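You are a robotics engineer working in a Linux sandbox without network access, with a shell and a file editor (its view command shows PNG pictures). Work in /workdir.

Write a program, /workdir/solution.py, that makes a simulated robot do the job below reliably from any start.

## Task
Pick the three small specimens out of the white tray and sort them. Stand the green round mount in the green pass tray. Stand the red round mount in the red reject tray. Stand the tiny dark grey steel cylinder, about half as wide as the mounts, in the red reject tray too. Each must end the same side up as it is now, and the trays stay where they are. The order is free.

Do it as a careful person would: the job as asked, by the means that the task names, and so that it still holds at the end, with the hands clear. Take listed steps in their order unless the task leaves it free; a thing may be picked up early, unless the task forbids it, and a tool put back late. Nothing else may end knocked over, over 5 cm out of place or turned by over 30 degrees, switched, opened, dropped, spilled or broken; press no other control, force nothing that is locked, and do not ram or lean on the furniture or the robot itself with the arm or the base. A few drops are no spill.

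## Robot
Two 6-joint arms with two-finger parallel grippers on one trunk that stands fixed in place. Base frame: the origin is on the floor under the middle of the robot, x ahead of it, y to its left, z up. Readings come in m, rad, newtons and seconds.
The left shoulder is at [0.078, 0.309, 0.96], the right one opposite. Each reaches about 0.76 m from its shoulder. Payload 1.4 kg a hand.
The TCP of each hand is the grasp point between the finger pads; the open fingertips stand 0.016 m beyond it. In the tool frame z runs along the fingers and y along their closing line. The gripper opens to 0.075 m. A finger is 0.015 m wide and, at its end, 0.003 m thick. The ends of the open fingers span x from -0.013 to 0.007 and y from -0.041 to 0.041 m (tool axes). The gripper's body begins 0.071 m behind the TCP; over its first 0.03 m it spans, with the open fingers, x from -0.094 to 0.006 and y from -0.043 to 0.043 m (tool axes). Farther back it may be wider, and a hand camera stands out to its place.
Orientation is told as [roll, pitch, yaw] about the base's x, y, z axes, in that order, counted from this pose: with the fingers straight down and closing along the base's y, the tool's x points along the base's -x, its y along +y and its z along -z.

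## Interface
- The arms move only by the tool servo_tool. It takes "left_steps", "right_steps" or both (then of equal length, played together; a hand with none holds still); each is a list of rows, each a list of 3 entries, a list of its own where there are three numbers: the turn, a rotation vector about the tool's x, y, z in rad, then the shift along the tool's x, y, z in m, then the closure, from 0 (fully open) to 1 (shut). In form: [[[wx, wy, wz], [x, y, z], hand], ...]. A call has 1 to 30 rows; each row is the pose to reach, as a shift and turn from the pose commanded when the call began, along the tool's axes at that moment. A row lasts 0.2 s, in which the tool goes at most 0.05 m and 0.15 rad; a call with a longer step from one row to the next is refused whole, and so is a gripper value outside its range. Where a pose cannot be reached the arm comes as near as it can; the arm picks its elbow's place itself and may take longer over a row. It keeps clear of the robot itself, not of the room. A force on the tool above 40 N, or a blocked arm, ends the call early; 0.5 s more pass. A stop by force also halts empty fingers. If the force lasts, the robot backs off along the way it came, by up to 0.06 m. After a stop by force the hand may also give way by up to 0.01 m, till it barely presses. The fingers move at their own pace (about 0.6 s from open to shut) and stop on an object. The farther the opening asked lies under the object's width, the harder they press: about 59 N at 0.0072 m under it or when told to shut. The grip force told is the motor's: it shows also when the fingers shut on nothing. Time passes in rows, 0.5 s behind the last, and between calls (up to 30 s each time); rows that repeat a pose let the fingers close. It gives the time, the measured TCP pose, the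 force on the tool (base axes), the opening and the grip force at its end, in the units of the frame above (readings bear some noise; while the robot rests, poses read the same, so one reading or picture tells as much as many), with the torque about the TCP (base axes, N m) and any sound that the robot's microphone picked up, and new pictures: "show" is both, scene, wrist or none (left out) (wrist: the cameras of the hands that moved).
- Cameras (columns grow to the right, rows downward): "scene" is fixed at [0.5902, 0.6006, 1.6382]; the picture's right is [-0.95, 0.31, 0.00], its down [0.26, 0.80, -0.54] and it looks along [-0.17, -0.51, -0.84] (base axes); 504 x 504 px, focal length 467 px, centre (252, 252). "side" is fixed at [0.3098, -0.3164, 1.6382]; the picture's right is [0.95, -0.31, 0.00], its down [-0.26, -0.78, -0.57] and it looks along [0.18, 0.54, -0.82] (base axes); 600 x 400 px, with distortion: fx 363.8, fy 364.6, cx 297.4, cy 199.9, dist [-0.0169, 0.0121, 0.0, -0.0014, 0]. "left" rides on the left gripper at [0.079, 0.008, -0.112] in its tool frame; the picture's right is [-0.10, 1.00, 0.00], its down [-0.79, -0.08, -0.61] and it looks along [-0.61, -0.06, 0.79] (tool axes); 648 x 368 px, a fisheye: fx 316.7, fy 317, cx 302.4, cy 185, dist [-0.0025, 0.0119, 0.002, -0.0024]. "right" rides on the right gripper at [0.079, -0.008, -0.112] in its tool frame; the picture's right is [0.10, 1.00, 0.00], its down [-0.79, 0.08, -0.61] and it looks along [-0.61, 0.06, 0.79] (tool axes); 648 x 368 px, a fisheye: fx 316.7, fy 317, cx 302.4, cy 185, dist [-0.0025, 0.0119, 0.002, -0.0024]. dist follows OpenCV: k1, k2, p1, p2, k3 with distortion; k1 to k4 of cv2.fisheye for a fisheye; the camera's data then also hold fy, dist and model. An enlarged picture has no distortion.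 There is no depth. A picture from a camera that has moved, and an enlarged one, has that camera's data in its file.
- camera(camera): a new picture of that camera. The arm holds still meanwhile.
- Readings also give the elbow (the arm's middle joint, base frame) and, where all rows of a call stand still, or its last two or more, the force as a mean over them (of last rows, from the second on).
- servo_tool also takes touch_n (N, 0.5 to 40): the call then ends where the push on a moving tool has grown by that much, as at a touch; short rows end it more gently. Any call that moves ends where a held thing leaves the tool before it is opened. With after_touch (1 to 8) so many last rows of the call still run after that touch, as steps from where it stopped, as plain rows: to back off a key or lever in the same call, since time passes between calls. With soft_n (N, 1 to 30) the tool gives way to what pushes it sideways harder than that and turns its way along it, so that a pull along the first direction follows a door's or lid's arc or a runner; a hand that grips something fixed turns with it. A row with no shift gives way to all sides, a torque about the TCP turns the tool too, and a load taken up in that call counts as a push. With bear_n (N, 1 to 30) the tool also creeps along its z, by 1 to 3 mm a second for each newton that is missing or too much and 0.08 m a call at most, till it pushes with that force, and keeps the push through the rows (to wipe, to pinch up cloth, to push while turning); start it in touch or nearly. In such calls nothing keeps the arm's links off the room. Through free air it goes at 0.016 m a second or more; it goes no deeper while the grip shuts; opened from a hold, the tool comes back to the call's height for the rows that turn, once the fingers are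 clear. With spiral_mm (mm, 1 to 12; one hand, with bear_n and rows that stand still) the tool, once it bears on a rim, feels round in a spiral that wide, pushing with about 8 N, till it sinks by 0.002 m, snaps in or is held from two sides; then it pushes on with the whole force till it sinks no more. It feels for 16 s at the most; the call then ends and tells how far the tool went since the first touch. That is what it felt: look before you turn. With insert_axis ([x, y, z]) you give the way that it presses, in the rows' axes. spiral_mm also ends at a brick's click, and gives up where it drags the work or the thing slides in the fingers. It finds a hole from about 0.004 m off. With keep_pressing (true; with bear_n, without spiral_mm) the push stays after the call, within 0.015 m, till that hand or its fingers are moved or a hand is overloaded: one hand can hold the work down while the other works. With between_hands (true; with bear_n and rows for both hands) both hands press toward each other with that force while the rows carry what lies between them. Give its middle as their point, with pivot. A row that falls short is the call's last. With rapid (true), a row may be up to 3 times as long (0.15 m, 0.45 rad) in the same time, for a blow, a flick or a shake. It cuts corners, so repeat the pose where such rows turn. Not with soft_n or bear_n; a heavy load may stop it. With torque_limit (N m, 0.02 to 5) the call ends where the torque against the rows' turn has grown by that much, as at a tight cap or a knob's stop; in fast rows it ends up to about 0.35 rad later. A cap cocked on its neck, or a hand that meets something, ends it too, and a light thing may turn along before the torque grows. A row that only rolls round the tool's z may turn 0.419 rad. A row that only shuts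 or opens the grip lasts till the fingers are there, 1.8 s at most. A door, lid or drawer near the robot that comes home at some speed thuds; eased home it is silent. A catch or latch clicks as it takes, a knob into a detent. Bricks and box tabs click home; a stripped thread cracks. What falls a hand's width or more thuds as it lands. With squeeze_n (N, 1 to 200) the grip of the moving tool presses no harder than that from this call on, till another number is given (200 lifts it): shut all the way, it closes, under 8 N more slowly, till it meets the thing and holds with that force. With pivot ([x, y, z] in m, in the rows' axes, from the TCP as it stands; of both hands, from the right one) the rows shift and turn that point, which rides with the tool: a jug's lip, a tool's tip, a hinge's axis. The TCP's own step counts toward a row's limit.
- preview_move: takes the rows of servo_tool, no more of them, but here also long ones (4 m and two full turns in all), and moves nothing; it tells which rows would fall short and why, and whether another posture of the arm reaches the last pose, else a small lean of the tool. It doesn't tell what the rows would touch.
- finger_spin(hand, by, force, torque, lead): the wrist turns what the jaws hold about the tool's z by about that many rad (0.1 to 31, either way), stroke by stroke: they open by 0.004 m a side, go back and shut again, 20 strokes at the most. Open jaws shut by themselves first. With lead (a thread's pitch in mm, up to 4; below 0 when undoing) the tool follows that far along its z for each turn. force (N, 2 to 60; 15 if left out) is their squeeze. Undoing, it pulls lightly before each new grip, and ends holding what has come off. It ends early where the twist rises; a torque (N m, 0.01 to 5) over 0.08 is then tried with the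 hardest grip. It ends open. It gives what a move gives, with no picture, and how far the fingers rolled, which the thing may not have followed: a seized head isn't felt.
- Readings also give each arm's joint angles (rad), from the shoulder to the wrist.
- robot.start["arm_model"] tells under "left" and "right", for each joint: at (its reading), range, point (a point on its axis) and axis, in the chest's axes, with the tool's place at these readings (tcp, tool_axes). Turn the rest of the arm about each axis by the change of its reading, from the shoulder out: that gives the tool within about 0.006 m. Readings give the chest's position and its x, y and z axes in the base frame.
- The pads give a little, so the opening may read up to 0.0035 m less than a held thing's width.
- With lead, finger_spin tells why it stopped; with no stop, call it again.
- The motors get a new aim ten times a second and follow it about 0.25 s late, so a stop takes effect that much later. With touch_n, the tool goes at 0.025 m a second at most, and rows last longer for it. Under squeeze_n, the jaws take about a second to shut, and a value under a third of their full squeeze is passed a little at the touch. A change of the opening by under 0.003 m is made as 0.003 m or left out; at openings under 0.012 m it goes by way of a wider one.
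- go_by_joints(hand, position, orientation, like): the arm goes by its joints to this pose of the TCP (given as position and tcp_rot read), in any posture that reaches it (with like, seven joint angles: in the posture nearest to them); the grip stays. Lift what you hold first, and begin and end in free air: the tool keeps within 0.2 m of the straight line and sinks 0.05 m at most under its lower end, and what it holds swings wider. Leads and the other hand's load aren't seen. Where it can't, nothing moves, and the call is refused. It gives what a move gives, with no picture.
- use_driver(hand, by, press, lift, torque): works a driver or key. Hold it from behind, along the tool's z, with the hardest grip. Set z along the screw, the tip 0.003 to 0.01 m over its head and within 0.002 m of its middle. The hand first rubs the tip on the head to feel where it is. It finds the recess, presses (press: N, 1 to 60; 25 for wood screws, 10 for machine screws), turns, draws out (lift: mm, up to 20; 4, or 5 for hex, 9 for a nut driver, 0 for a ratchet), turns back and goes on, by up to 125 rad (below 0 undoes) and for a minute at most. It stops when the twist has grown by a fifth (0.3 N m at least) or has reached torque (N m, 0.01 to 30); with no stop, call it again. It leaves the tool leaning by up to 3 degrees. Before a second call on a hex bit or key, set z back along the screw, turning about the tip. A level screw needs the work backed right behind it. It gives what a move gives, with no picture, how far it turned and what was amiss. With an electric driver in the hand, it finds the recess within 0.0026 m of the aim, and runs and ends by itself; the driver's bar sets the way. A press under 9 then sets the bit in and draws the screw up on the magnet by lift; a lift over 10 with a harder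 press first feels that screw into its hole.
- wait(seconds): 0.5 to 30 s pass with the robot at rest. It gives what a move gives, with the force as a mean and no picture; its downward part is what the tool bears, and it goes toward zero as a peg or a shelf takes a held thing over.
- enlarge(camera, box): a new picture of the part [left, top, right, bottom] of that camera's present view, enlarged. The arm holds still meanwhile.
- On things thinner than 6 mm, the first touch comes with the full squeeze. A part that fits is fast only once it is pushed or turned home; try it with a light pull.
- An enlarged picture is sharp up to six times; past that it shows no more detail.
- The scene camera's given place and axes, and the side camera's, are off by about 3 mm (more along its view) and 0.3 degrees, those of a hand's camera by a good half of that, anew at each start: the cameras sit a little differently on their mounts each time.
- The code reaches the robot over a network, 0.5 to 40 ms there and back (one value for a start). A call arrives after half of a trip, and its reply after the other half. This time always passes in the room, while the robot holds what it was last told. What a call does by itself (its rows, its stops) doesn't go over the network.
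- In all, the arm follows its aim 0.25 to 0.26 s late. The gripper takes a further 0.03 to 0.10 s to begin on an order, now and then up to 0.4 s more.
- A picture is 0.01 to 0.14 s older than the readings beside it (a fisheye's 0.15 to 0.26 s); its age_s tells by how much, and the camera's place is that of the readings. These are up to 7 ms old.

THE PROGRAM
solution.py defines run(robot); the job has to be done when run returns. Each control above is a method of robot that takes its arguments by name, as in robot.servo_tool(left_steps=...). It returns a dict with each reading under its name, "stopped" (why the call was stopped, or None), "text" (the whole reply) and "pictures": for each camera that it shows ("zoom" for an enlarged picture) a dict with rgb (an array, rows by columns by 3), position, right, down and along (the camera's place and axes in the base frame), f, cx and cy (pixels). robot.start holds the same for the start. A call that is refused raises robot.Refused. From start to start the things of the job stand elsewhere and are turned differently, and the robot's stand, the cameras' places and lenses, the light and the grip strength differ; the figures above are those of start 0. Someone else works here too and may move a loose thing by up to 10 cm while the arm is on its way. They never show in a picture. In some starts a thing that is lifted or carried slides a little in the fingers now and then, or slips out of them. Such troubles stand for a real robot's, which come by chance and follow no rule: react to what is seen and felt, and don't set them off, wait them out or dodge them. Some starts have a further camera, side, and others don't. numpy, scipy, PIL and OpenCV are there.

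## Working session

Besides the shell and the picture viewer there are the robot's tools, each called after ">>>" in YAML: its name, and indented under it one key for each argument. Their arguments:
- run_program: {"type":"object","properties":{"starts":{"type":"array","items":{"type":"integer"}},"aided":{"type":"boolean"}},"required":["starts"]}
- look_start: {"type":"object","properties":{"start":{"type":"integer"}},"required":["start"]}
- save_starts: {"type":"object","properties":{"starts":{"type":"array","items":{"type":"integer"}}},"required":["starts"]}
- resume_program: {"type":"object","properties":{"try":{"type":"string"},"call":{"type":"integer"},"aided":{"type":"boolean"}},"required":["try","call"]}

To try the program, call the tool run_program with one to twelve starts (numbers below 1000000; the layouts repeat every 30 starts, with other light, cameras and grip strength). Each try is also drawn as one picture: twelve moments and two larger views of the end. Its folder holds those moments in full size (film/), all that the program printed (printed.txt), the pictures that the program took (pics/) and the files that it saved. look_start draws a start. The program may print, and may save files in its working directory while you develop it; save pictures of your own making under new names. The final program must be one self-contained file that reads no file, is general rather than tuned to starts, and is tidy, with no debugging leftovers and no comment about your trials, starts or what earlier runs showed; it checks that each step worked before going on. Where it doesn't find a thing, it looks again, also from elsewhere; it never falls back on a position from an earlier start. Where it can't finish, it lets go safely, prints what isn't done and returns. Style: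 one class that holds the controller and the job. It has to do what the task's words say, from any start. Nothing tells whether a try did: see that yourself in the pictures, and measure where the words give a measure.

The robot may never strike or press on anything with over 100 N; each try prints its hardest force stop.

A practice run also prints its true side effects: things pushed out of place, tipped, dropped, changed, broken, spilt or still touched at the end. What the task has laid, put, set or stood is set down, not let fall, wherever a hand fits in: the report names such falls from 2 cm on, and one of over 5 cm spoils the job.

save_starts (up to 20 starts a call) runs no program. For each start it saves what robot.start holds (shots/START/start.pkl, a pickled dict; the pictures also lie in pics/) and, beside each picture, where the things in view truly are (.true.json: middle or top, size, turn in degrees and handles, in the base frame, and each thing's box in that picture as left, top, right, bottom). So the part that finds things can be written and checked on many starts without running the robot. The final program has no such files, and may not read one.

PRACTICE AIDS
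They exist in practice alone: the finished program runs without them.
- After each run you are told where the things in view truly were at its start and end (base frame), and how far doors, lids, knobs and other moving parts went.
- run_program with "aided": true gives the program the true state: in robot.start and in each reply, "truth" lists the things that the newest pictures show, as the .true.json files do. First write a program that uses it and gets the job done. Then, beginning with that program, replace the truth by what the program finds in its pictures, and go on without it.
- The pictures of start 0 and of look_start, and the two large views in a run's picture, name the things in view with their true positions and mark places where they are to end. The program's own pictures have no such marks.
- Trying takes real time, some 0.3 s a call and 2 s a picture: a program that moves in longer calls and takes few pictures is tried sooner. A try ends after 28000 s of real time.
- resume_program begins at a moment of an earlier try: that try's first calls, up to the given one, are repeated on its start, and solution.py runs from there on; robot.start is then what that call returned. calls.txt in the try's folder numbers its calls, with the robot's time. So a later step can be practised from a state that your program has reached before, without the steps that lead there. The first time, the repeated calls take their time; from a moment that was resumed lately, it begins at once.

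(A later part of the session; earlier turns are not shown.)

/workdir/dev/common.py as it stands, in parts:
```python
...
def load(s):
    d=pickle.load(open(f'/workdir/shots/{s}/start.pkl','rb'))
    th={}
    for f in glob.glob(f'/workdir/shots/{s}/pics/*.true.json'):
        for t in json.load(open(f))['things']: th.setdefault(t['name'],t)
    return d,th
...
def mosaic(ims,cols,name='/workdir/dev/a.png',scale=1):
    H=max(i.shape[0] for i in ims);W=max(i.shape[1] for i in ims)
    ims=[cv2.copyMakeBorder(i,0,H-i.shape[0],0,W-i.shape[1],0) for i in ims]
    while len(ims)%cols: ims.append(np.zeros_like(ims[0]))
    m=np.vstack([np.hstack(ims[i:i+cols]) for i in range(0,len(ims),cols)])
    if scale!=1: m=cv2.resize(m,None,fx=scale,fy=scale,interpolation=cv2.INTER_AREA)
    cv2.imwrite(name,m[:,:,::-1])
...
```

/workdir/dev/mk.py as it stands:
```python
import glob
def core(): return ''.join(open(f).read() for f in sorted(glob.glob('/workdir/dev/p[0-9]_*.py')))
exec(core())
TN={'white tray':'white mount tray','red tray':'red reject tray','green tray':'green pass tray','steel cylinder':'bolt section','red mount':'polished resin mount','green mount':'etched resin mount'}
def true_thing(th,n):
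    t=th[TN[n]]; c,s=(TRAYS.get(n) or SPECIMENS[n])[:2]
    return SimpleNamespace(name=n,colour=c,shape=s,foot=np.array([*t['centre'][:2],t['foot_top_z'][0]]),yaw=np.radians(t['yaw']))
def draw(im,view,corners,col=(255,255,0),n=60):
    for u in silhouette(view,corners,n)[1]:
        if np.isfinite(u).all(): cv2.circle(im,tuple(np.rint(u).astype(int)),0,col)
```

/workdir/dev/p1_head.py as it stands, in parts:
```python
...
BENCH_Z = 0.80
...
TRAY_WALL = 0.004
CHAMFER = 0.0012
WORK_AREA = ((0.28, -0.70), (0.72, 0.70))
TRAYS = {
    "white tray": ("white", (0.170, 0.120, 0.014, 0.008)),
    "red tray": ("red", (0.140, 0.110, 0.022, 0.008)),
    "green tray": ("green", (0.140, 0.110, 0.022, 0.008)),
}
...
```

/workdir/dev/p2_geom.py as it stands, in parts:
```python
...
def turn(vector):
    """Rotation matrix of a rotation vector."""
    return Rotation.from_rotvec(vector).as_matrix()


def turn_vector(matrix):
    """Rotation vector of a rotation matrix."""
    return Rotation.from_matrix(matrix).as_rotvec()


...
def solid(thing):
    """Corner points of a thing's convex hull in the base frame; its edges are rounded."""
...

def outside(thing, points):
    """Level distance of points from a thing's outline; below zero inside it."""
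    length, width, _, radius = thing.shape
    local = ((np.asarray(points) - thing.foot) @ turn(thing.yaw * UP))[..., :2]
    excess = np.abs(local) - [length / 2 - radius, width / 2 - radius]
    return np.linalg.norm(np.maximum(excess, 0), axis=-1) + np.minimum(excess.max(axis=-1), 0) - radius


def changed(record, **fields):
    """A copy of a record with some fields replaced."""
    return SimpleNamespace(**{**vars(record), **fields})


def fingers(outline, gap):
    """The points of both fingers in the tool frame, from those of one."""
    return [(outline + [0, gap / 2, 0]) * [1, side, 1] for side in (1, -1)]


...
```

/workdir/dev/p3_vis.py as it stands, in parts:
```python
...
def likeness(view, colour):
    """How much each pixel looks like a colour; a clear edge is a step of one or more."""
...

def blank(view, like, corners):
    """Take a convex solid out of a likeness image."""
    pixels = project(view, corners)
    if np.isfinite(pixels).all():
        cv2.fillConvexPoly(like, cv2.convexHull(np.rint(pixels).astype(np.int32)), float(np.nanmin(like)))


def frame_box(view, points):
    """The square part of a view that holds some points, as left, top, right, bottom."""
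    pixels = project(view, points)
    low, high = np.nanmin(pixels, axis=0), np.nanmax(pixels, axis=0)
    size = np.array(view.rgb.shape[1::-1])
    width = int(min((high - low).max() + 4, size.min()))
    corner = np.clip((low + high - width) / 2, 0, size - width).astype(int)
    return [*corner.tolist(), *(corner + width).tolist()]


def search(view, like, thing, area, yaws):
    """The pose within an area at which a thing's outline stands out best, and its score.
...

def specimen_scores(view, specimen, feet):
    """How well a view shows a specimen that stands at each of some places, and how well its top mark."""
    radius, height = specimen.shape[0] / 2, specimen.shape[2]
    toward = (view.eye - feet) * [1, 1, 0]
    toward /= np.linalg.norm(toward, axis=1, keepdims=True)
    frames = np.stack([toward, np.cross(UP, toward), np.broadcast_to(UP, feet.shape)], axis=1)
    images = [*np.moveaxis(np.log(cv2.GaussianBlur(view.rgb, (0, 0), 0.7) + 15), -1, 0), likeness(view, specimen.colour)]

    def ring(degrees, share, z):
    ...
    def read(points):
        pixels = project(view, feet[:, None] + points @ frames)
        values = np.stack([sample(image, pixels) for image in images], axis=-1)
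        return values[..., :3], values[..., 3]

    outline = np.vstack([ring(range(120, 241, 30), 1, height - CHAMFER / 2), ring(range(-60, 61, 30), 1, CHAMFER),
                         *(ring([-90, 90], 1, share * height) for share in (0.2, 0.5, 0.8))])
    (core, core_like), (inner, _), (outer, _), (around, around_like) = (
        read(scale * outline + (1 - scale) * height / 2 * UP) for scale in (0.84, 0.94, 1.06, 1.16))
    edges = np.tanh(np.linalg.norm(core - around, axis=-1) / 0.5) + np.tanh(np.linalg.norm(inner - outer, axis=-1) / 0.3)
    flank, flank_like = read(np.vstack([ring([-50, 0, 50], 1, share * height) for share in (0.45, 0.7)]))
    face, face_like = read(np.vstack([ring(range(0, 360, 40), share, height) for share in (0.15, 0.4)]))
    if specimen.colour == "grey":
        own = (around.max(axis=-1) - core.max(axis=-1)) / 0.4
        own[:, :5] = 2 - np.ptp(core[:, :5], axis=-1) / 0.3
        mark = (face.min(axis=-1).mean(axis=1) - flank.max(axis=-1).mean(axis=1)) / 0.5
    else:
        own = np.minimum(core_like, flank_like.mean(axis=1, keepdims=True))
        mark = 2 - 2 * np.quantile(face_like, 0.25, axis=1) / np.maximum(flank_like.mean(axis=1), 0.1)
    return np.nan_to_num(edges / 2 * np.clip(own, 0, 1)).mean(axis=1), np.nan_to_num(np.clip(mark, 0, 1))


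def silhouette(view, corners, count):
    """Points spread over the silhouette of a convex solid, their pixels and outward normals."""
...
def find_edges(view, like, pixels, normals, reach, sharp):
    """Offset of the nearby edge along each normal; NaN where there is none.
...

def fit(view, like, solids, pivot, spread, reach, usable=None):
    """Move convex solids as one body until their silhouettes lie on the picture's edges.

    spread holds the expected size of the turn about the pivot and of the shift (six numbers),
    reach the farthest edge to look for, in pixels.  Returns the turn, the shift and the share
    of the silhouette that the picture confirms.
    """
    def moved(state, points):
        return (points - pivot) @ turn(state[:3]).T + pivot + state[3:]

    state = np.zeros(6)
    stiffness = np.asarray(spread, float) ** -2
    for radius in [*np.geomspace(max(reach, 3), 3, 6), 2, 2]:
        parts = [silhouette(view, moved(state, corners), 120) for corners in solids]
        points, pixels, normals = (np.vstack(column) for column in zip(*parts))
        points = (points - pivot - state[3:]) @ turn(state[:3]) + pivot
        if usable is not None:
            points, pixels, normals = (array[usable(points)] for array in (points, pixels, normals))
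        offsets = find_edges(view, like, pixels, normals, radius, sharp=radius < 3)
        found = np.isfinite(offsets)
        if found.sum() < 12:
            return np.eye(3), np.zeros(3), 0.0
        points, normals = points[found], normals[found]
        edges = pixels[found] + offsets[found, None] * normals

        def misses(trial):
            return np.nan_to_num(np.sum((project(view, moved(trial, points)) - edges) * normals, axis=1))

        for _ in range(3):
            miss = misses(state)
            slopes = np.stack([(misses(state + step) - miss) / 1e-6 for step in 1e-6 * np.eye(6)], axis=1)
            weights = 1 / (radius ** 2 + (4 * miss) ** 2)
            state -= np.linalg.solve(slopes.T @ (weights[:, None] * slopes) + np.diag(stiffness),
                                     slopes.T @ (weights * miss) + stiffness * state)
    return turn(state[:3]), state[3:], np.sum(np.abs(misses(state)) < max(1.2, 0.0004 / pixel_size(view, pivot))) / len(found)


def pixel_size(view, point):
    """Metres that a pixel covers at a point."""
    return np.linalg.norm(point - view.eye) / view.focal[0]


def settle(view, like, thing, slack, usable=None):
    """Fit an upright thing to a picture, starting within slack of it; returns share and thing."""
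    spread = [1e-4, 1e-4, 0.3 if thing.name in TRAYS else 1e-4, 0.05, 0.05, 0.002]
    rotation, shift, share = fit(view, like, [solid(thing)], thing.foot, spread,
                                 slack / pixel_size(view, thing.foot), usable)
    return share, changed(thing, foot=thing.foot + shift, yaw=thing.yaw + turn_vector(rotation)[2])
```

```bash
cd /workdir/dev; cp -r . /tmp/dev_v1; python3 - <<'EOF'
s=open('p1_head.py').read()
a=s.index('BODY = ')
s=s[:a]+'''BULK = np.array([(-0.094, 0.05, -0.065), (0.099, 0.03, -0.097), (0.099, 0.0, -0.097), (0.05, 0.05, -0.07)])
WRIST = np.array([-0.044, 0.0, -0.1665])
WRIST_MOTOR = (0.095, 0.033)  # length from the wrist, and radius
ARM_SPAN = 0.68

# How the work is done.  Heights are those of the nip.
LEANS = np.radians([40, 46])
HAND_YAWS = np.radians(sorted(range(-90, 91, 15), key=abs))
TRAY_YAWS = np.radians(np.arange(0, 180, 7.5))
FINGER_ROOMS = (0.007, 0.004)
SQUEEZE_N = 30
PARKING = np.array([0.28, 0.45, 0.96])
LOOK_BACK = 0.095
LOOK_Z = BENCH_Z + 0.085
HOVER_Z = BENCH_Z + 0.042
TRIES = 6

UP = np.array([0.0, 0.0, 1.0])
'''
s=s.replace("CHAMFER = 0.0012\n","LABEL_LENGTH = 0.09\nCHAMFER = 0.0012\n")
open('p1_head.py','w').write(s)

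s=open('p2_geom.py').read()
s=s.replace("return Rotation.from_rotvec(vector).as_matrix()","return cv2.Rodrigues(np.array(vector, float))[0]")
s=s.replace('''def outside(thing, points):
    """Level distance of points from a thing's outline; below zero inside it."""
    length, width, _, radius = thing.shape
    local = ((np.asarray(points) - thing.foot) @ turn(thing.yaw * UP))[..., :2]
    excess = np.abs(local) - ''','''def in_own_frame(thing, points):
    """Points as told from a thing's foot, along its length, width and height."""
    return (np.asarray(points) - thing.foot) @ turn(thing.yaw * UP)


def outside(thing, points):
    """Level distance of points from a thing's outline; below zero inside it."""
    length, width, _, radius = thing.shape
    excess = np.abs(in_own_frame(thing, points)[..., :2]) - ''')
s=s.replace('''def fingers(outline, gap):
    """The points of both fingers in the tool frame, from those of one."""''','''def both_sides(outline, gap=0.0):
    """Points of both sides of the hand in the tool frame, from those of one."""''')
open('p2_geom.py','w').write(s)

s=open('p3_vis.py').read()
a=s.index('def blank('); b=s.index('def frame_box(')
s=s[:a]+s[b:]
s=s.replace('''def specimen_scores(view, specimen, feet):''','''def specimen_scores(view, specimen, feet, in_sight):''')
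s=s.replace('''    return np.nan_to_num(edges / 2 * np.clip(own, 0, 1)).mean(axis=1), np.nan_to_num(np.clip(mark, 0, 1))''',
'''    seen = in_sight(feet[:, None] + outline @ frames)
    body = np.sum(seen * np.nan_to_num(edges / 2 * np.clip(own, 0, 1)), axis=1) / np.maximum(seen.sum(axis=1), 11)
    return body, np.nan_to_num(np.clip(mark, 0, 1))''')
s=s.replace("for share in (0.45, 0.7)]","for share in (0.6, 0.75)]")
s=s.replace("spread, reach, usable=None):","spread, reach, usable):")
s=s.replace('''        if usable is not None:
            points, pixels, normals = (array[usable(points)] for array in (points, pixels, normals))
''','''        chosen = usable(points)
        points, pixels, normals = points[chosen], pixels[chosen], normals[chosen]
        if len(points) < 12:
            return np.eye(3), np.zeros(3), 0.0
''')
s=s.replace("reach the farthest edge to look for, in pixels.  Returns the turn, the shift and the share\n    of the silhouette that the picture confirms.","reach the farthest edge to look for, in pixels, and usable tells which points count.  Returns\n    the turn, the shift and the share of the silhouette that the picture confirms.")
a=s.index('def settle(')
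s=s[:a]+'''def settle(view, thing, slack, usable):
    """Fit an upright thing to a picture, starting within slack of it; returns share and thing."""
    spread = [1e-4, 1e-4, 0.3 if thing.name in TRAYS else 1e-4, 0.05, 0.05, 0.003]
    rotation, shift, share = fit(view, likeness(view, thing.colour), [solid(thing)], thing.foot, spread,
                                 slack / pixel_size(view, thing.foot), usable)
    return share, changed(thing, foot=thing.foot + shift, yaw=thing.yaw + turn_vector(rotation)[2])


def off_label(tray):
    """The test for points of a tray's outline that no label can cover."""
    def usable(points):
        local = in_own_frame(tray, points)
        return (np.abs(local[:, 0]) > LABEL_LENGTH / 2) | (local[:, 2] > tray.shape[2] / 2)
    return usable


def level_by_tray(view, tray, pivot, doubt):
    """Find a tray in front of a hand whose tilt about a pivot is in doubt by some angle.

    Returns the share of the outline that is confirmed, the turn of the view that makes the tray
    level, and the tray as the turned view shows it.
    """
    like = likeness(view, tray.colour)
    area = (pivot[:2] - [0.06, 0.2], pivot[:2] + [0.26, 0.2])
    tilts = np.linspace(-doubt, doubt, 5 if doubt > 0.06 else 3)
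    guesses = []
    for roll, pitch, rise in itertools.product(tilts, tilts, (-doubt / 8, 0, doubt / 8)):
        tilt = turn([roll, pitch, 0])
        tilted = changed(view, eye=pivot + tilt @ (view.eye - pivot), axes=tilt @ view.axes)
        score, guess = search(tilted, like, changed(tray, foot=(BENCH_Z + rise) * UP), area, TRAY_YAWS)
        guesses.append((score, guess, tilt, tilted))
    fits = []
    for _, guess, tilt, tilted in sorted(guesses, key=lambda entry: -entry[0])[:6]:
        rotation, shift, share = fit(tilted, like, [solid(guess)], pivot, [doubt, doubt, 0.2, 0.03, 0.03, doubt / 6],
                                     20, off_label(guess))
        level = Rotation.align_vectors([UP], [rotation @ UP])[0].as_matrix()
        foot = pivot + level @ (rotation @ (guess.foot - pivot) + shift)
        if abs(foot[2] - BENCH_Z) < 0.3 * doubt and np.linalg.norm(turn_vector(level @ tilt)) < 2.2 * doubt:
            fits.append((share, level @ tilt, changed(tray, foot=foot, yaw=guess.yaw + turn_vector(level @ rotation)[2])))
    return max(fits, key=lambda entry: entry[0], default=(0.0, None, None))
'''
open('p3_vis.py','w').write(s)
EOF
cat > t9.py <<'EOF'
import sys,time
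from mk import *; from common import *
for f in sorted(glob.glob(sys.argv[1]+'/spots.pkl')):
    for e in pickle.load(open(f,'rb')):
        if e['fn']!='register': continue
        hand,pic,name=e['args']; t=time.time()
        sh,lv,tr=level_by_tray(e['view'],e['things'][name],e['pivot'],np.radians(3 if hand.measured else 6))
        if lv is None: print(e['run'][4:],e['i'],'none'); continue
        print(e['run'][4:],e['i'],name[:5],f"{sh:.2f}",np.degrees(turn_vector(lv@hand.twist))[:2].round(1),((hand.offset+e['things'][name].foot-tr.foot)*1000).round(1),f"{np.degrees(tr.yaw)%180:.1f} {time.time()-t:.1f}s")
EOF
python3 t9.py '/workdir/runs/007_start[0135]'
```

```text
start0 8 white 0.98 [1.1 0.3] [-6.2  7.2 -3.5] 91.5 2.9s
start0 12 white 1.00 [1.2 0.4] [-6.  10.  -3.6] 90.2 1.2s
start0 25 red t 0.88 [2.1 0.5] [-0.9  4.4 -2.4] 1.5 1.3s
start0 41 red t 0.89 [2.1 0.7] [-0.5  3.  -3.7] 1.7 1.3s
start0 43 white 0.99 [1.2 0.3] [-6.   7.5 -3.3] 90.4 1.1s
start0 59 red t 0.42 [2.5 0.8] [-1.6  2.8 -3.1] 1.4 1.2s
start0 74 red t 0.88 [2.3 0.6] [-0.7  2.6 -3.6] 1.6 1.3s
start0 77 white 1.00 [1.1 0.3] [-5.6  7.6 -3.5] 90.5 1.2s
start0 93 green 0.57 [ 2.6 -1. ] [-1.9  8.  -6.3] 17.3 1.3s
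start0 109 green 0.70 [ 2.  -0.9] [-1.1  3.4 -2.5] 18.3 1.3s
start1 8 white 0.93 [-1.6  4. ] [ 10.7 -25.8 -15.7] 91.3 3.0s
start1 10 white 0.75 [-2.3  6.5] [ -3.1 -12.6  -6.2] 89.2 1.1s
start3 8 white 0.94 [0.9 2. ] [-3.7  3.5 -5.6] 91.4 3.0s
start3 12 white 1.00 [1.  1.7] [-1.8  6.6 -4.3] 89.7 1.1s
start3 24 red t 0.78 [0.3 2.4] [-4.2 14.9 -3.6] 31.9 1.3s
start3 39 red t 0.86 [2.8 2.3] [ 2.1 10.1 -6. ] 28.8 1.2s
start3 42 white 0.99 [1.2 1.9] [-4.   5.6 -6.4] 89.7 1.1s
start3 55 red t 0.61 [2.2 2. ] [ 1.2  6.7 -7. ] 29.6 1.2s
start3 69 red t 0.86 [2.6 2.3] [ 1.6  8.5 -6. ] 29.8 1.2s
start3 72 white 1.00 [1.2 1.8] [-3.8  5.5 -6.5] 89.5 1.1s
start3 85 white 0.90 [1.1 2. ] [-3.   7.4 -5.8] 89.7 1.1s
start5 8 white 0.97 [-4.4  0.5] [ 2.9 14.6 -2.9] 82.7 2.7s
start5 11 white 1.00 [-4.5  0.3] [ 1.   1.6 -3.5] 90.1 1.1s
start5 24 red t 0.80 [-4.  -0.1] [ 4.1  3.2 -2.6] 154.0 1.2s
start5 40 red t 0.72 [-3.9  0.6] [ 4.8  2.7 -0.5] 154.7 1.2s
start5 42 white 1.00 [-4.3  0.5] [ 0.4 -1.3 -3.9] 90.7 1.1s
```

```bash
cd /workdir/dev; cat > t10.py <<'EOF'
import sys
from mk import *; from common import *
ims=[]
for a in sys.argv[1:]:
    r,i=a.split(':')
    e,=[e for e in pickle.load(open(f'/workdir/runs/{r}/spots.pkl','rb')) if e['fn']=='register' and e['i']==int(i)]
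    hand,pic,name=e['args']; v=e['view']; p=e['pivot']
    sh,lv,tr=level_by_tray(v,e['things'][name],p,np.radians(3 if hand.measured else 6))
    v=changed(v,eye=p+lv@(v.eye-p),axes=lv@v.axes)
    v2=changed(v,focal=v.focal*2,centre=(v.centre+0.5)*2-0.5); im=cv2.resize(v.rgb.astype(np.uint8),None,fx=2,fy=2,interpolation=cv2.INTER_CUBIC)
    pts,px,nm=silhouette(v2,solid(tr),200)
    for u,k in zip(px,off_label(tr)(pts)):
        if np.isfinite(u).all(): cv2.circle(im,tuple(np.rint(u).astype(int)),1,(0,255,255) if k else (255,0,255))
    ims.append(im[:400,150:1050][::-1,::-1]); print(a,sh)
mosaic(ims,2)
EOF
python3 t10.py 007_start3:24 007_start5:40 007_start0:109 007_start1:10
```

```text
007_start3:24 0.78
007_start5:40 0.7211538461538461
007_start0:109 0.6952380952380952
007_start1:10 0.7526881720430108
```

View /workdir/dev/a.png

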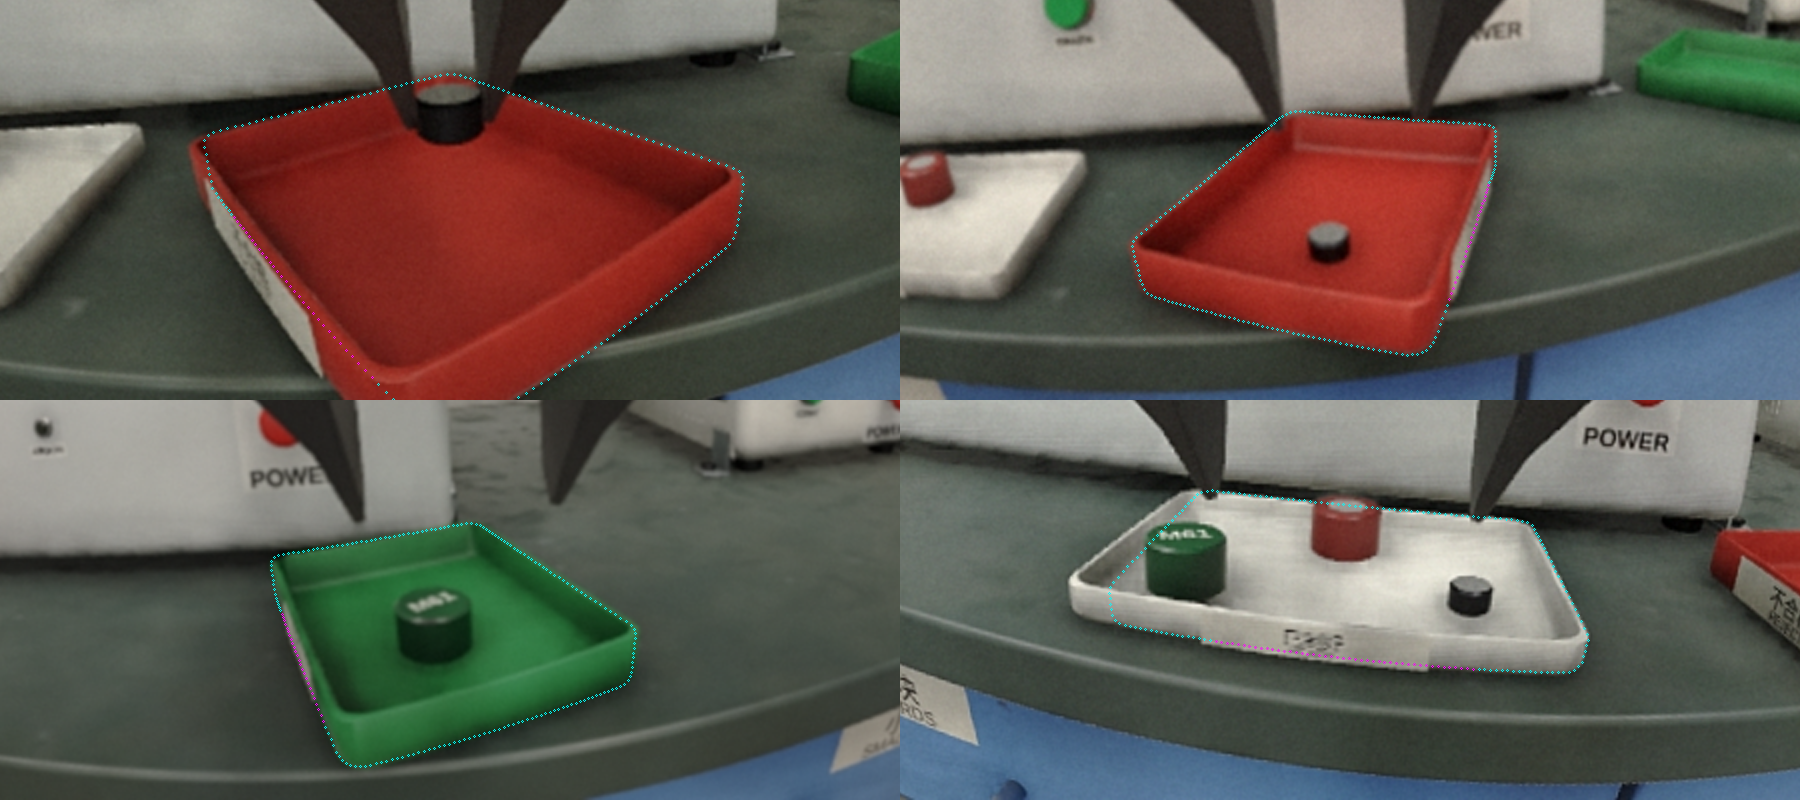

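```bash
cd /workdir/dev; python3 - <<'EOF'
s=open('p3_vis.py').read()
s=s.replace("            weights = 1 / (radius ** 2 + (4 * miss) ** 2)\n","            # An edge inside the silhouette may be that of something in front; it counts for less.\n            weights = 0.25 / (1 + (np.where(miss > 0, 4, 2) * miss / radius) ** 2)\n")
s=s.replace("for radius in [*np.geomspace(max(reach, 3), 3, 6), 2, 2]:","for radius in [*np.geomspace(max(reach, 3), 3, 8), 2, 2]:")
open('p3_vis.py','w').write(s)
EOF
python3 t9.py '/workdir/runs/007_start[135]' > /tmp/a & python3 t9.py '/workdir/runs/007_start[024]' > /tmp/b; wait; cat /tmp/a /tmp/b
```

```text
start1 8 white 0.93 [-1.6  4. ] [ 10.8 -25.8 -15.7] 91.3 2.9s
start1 10 white 0.73 [-2.4  7.3] [ -6.4 -10.6  -2.4] 89.5 1.1s
start3 8 white 0.94 [0.9 2. ] [-3.7  3.5 -5.7] 91.4 2.8s
start3 12 white 1.00 [1.  1.7] [-1.7  6.6 -4.3] 89.7 1.1s
start3 24 red t 0.77 [2.3 2. ] [ 1.9  8.2 -6.7] 30.2 1.1s
start3 39 red t 0.85 [2.6 2.4] [ 2.1 10.5 -5.9] 28.9 1.2s
start3 42 white 0.99 [1.2 1.9] [-4.   5.6 -6.4] 89.7 1.1s
start3 55 red t 0.60 [2.2 1.7] [ 1.   6.4 -7.1] 29.4 1.2s
start3 69 red t 0.86 [2.5 2.5] [ 1.8  8.6 -5.8] 29.8 1.2s
start3 72 white 1.00 [1.2 1.8] [-3.8  5.5 -6.5] 89.5 1.1s
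start3 85 white 0.90 [1.1 2. ] [-3.   7.4 -5.8] 89.7 1.1s
start5 8 white 0.97 [-4.4  0.6] [ 3.  14.6 -2.8] 82.7 2.8s
start5 11 white 1.00 [-4.5  0.3] [ 1.1  1.6 -3.4] 90.1 1.1s
start5 24 red t 0.80 [-4.  0.] [ 4.2  3.3 -2.7] 154.1 1.2s
start5 40 red t 0.67 [-3.9  0.3] [ 5.4  2.6 -1.8] 154.6 1.2s
start5 42 white 1.00 [-4.3  0.5] [ 0.5 -1.3 -3.9] 90.7 1.1s
start0 8 white 0.99 [1.1 0.4] [-6.1  7.2 -3.5] 91.5 2.9s
start0 12 white 1.00 [1.2 0.4] [-6.   9.9 -3.5] 90.2 1.1s
start0 25 red t 0.90 [2.1 0.5] [-0.8  4.3 -2.4] 1.5 1.2s
start0 41 red t 0.89 [2.1 0.7] [-0.4  3.  -3.7] 1.7 1.2s
start0 43 white 0.99 [1.2 0.3] [-5.9  7.5 -3.3] 90.4 1.1s
start0 59 red t 0.41 [1.9 0.8] [-1.9  3.6 -3.1] 1.4 1.1s
start0 74 red t 0.88 [2.2 0.8] [-0.6  2.8 -3.4] 1.7 1.2s
start0 77 white 1.00 [1.1 0.3] [-5.6  7.6 -3.5] 90.5 1.1s
start0 93 green 0.54 [0.6 0.2] [-2.6 11.2 -5.8] 19.4 1.2s
start0 109 green 0.57 [0.8 0.3] [ 3.7  4.2 -2.4] 20.3 1.2s
start2 8 white 0.98 [-0.2 -1.4] [-10.5   7.2  -0.2] 88.6 2.8s
start2 10 white 0.99 [-0.1 -1.6] [-12.2   5.8  -0.7] 89.8 1.1s
start2 27 red t 0.71 [-0.7 -1.8] [-8.8  3.2  3.5] 50.6 1.2s
start2 43 red t 0.90 [-0.3 -1.5] [-7.8  3.   4.2] 50.6 1.3s
start2 45 white 1.00 [-0.1 -1.4] [-10.2   3.9  -0.2] 90.2 1.2s
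start2 62 red t 0.60 [-0.6 -2. ] [-8.7  4.5  3.6] 50.3 1.2s
start2 79 red t 0.86 [-0.4 -1.6] [-7.6  3.3  3.9] 50.6 1.2s
start2 81 white 1.00 [-0.  -1.6] [-10.    4.5  -0.6] 90.0 1.1s
start4 8 white 0.98 [ 6.4 -3.7] [-18.   20.9   6.6] 90.9 2.9s
start4 10 white 0.99 [ 6.3 -4. ] [1.  1.5 4.8] 90.9 1.1s
start4 25 red t 0.82 [ 4.9 -5.8] [-3.5  5.8 12.3] 167.8 1.2s
start4 41 red t 0.87 [ 5.  -5.4] [-2.8  7.6 11.6] 166.2 1.2s
```

```bash
cd /workdir/dev; cat > t11.py <<'EOF'
import sys
from mk import *; from common import *
ims=[]
for a in sys.argv[1:]:
    r,i=a.split(':')
    e,=[e for e in pickle.load(open(f'/workdir/runs/{r}/spots.pkl','rb')) if e['fn']=='register' and e['i']==int(i)]
    hand,pic,name=e['args']; v=e['view']; p=e['pivot']
    sh,lv,tr=level_by_tray(v,e['things'][name],p,np.radians(3 if hand.measured else 6))
    v=changed(v,eye=p+lv@(v.eye-p),axes=lv@v.axes); like=likeness(v,tr.colour)
    pts,px,nm=silhouette(v,solid(tr),120); off=find_edges(v,like,px,nm,2,True)
    for src in (v.rgb.astype(np.uint8),np.dstack([np.clip(like*120,0,255).astype(np.uint8)]*3)):
        im=cv2.resize(src,None,fx=4,fy=4,interpolation=cv2.INTER_CUBIC)
        for u,n,o in zip(px,nm,off):
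            if np.isfinite(u).all():
                cv2.circle(im,tuple(np.rint(u*4+1.5).astype(int)),1,(0,255,255))
                if np.isfinite(o): cv2.circle(im,tuple(np.rint((u+o*n)*4+1.5).astype(int)),1,(255,0,0))
        c=(np.nanmean(px,0)*4).astype(int); ims.append(im[max(c[1]-300,0):c[1]+300,c[0]-450:c[0]+450][::-1,::-1])
mosaic(ims,2)
EOF
python3 t11.py 007_start0:109
```

```text
(no output)
```

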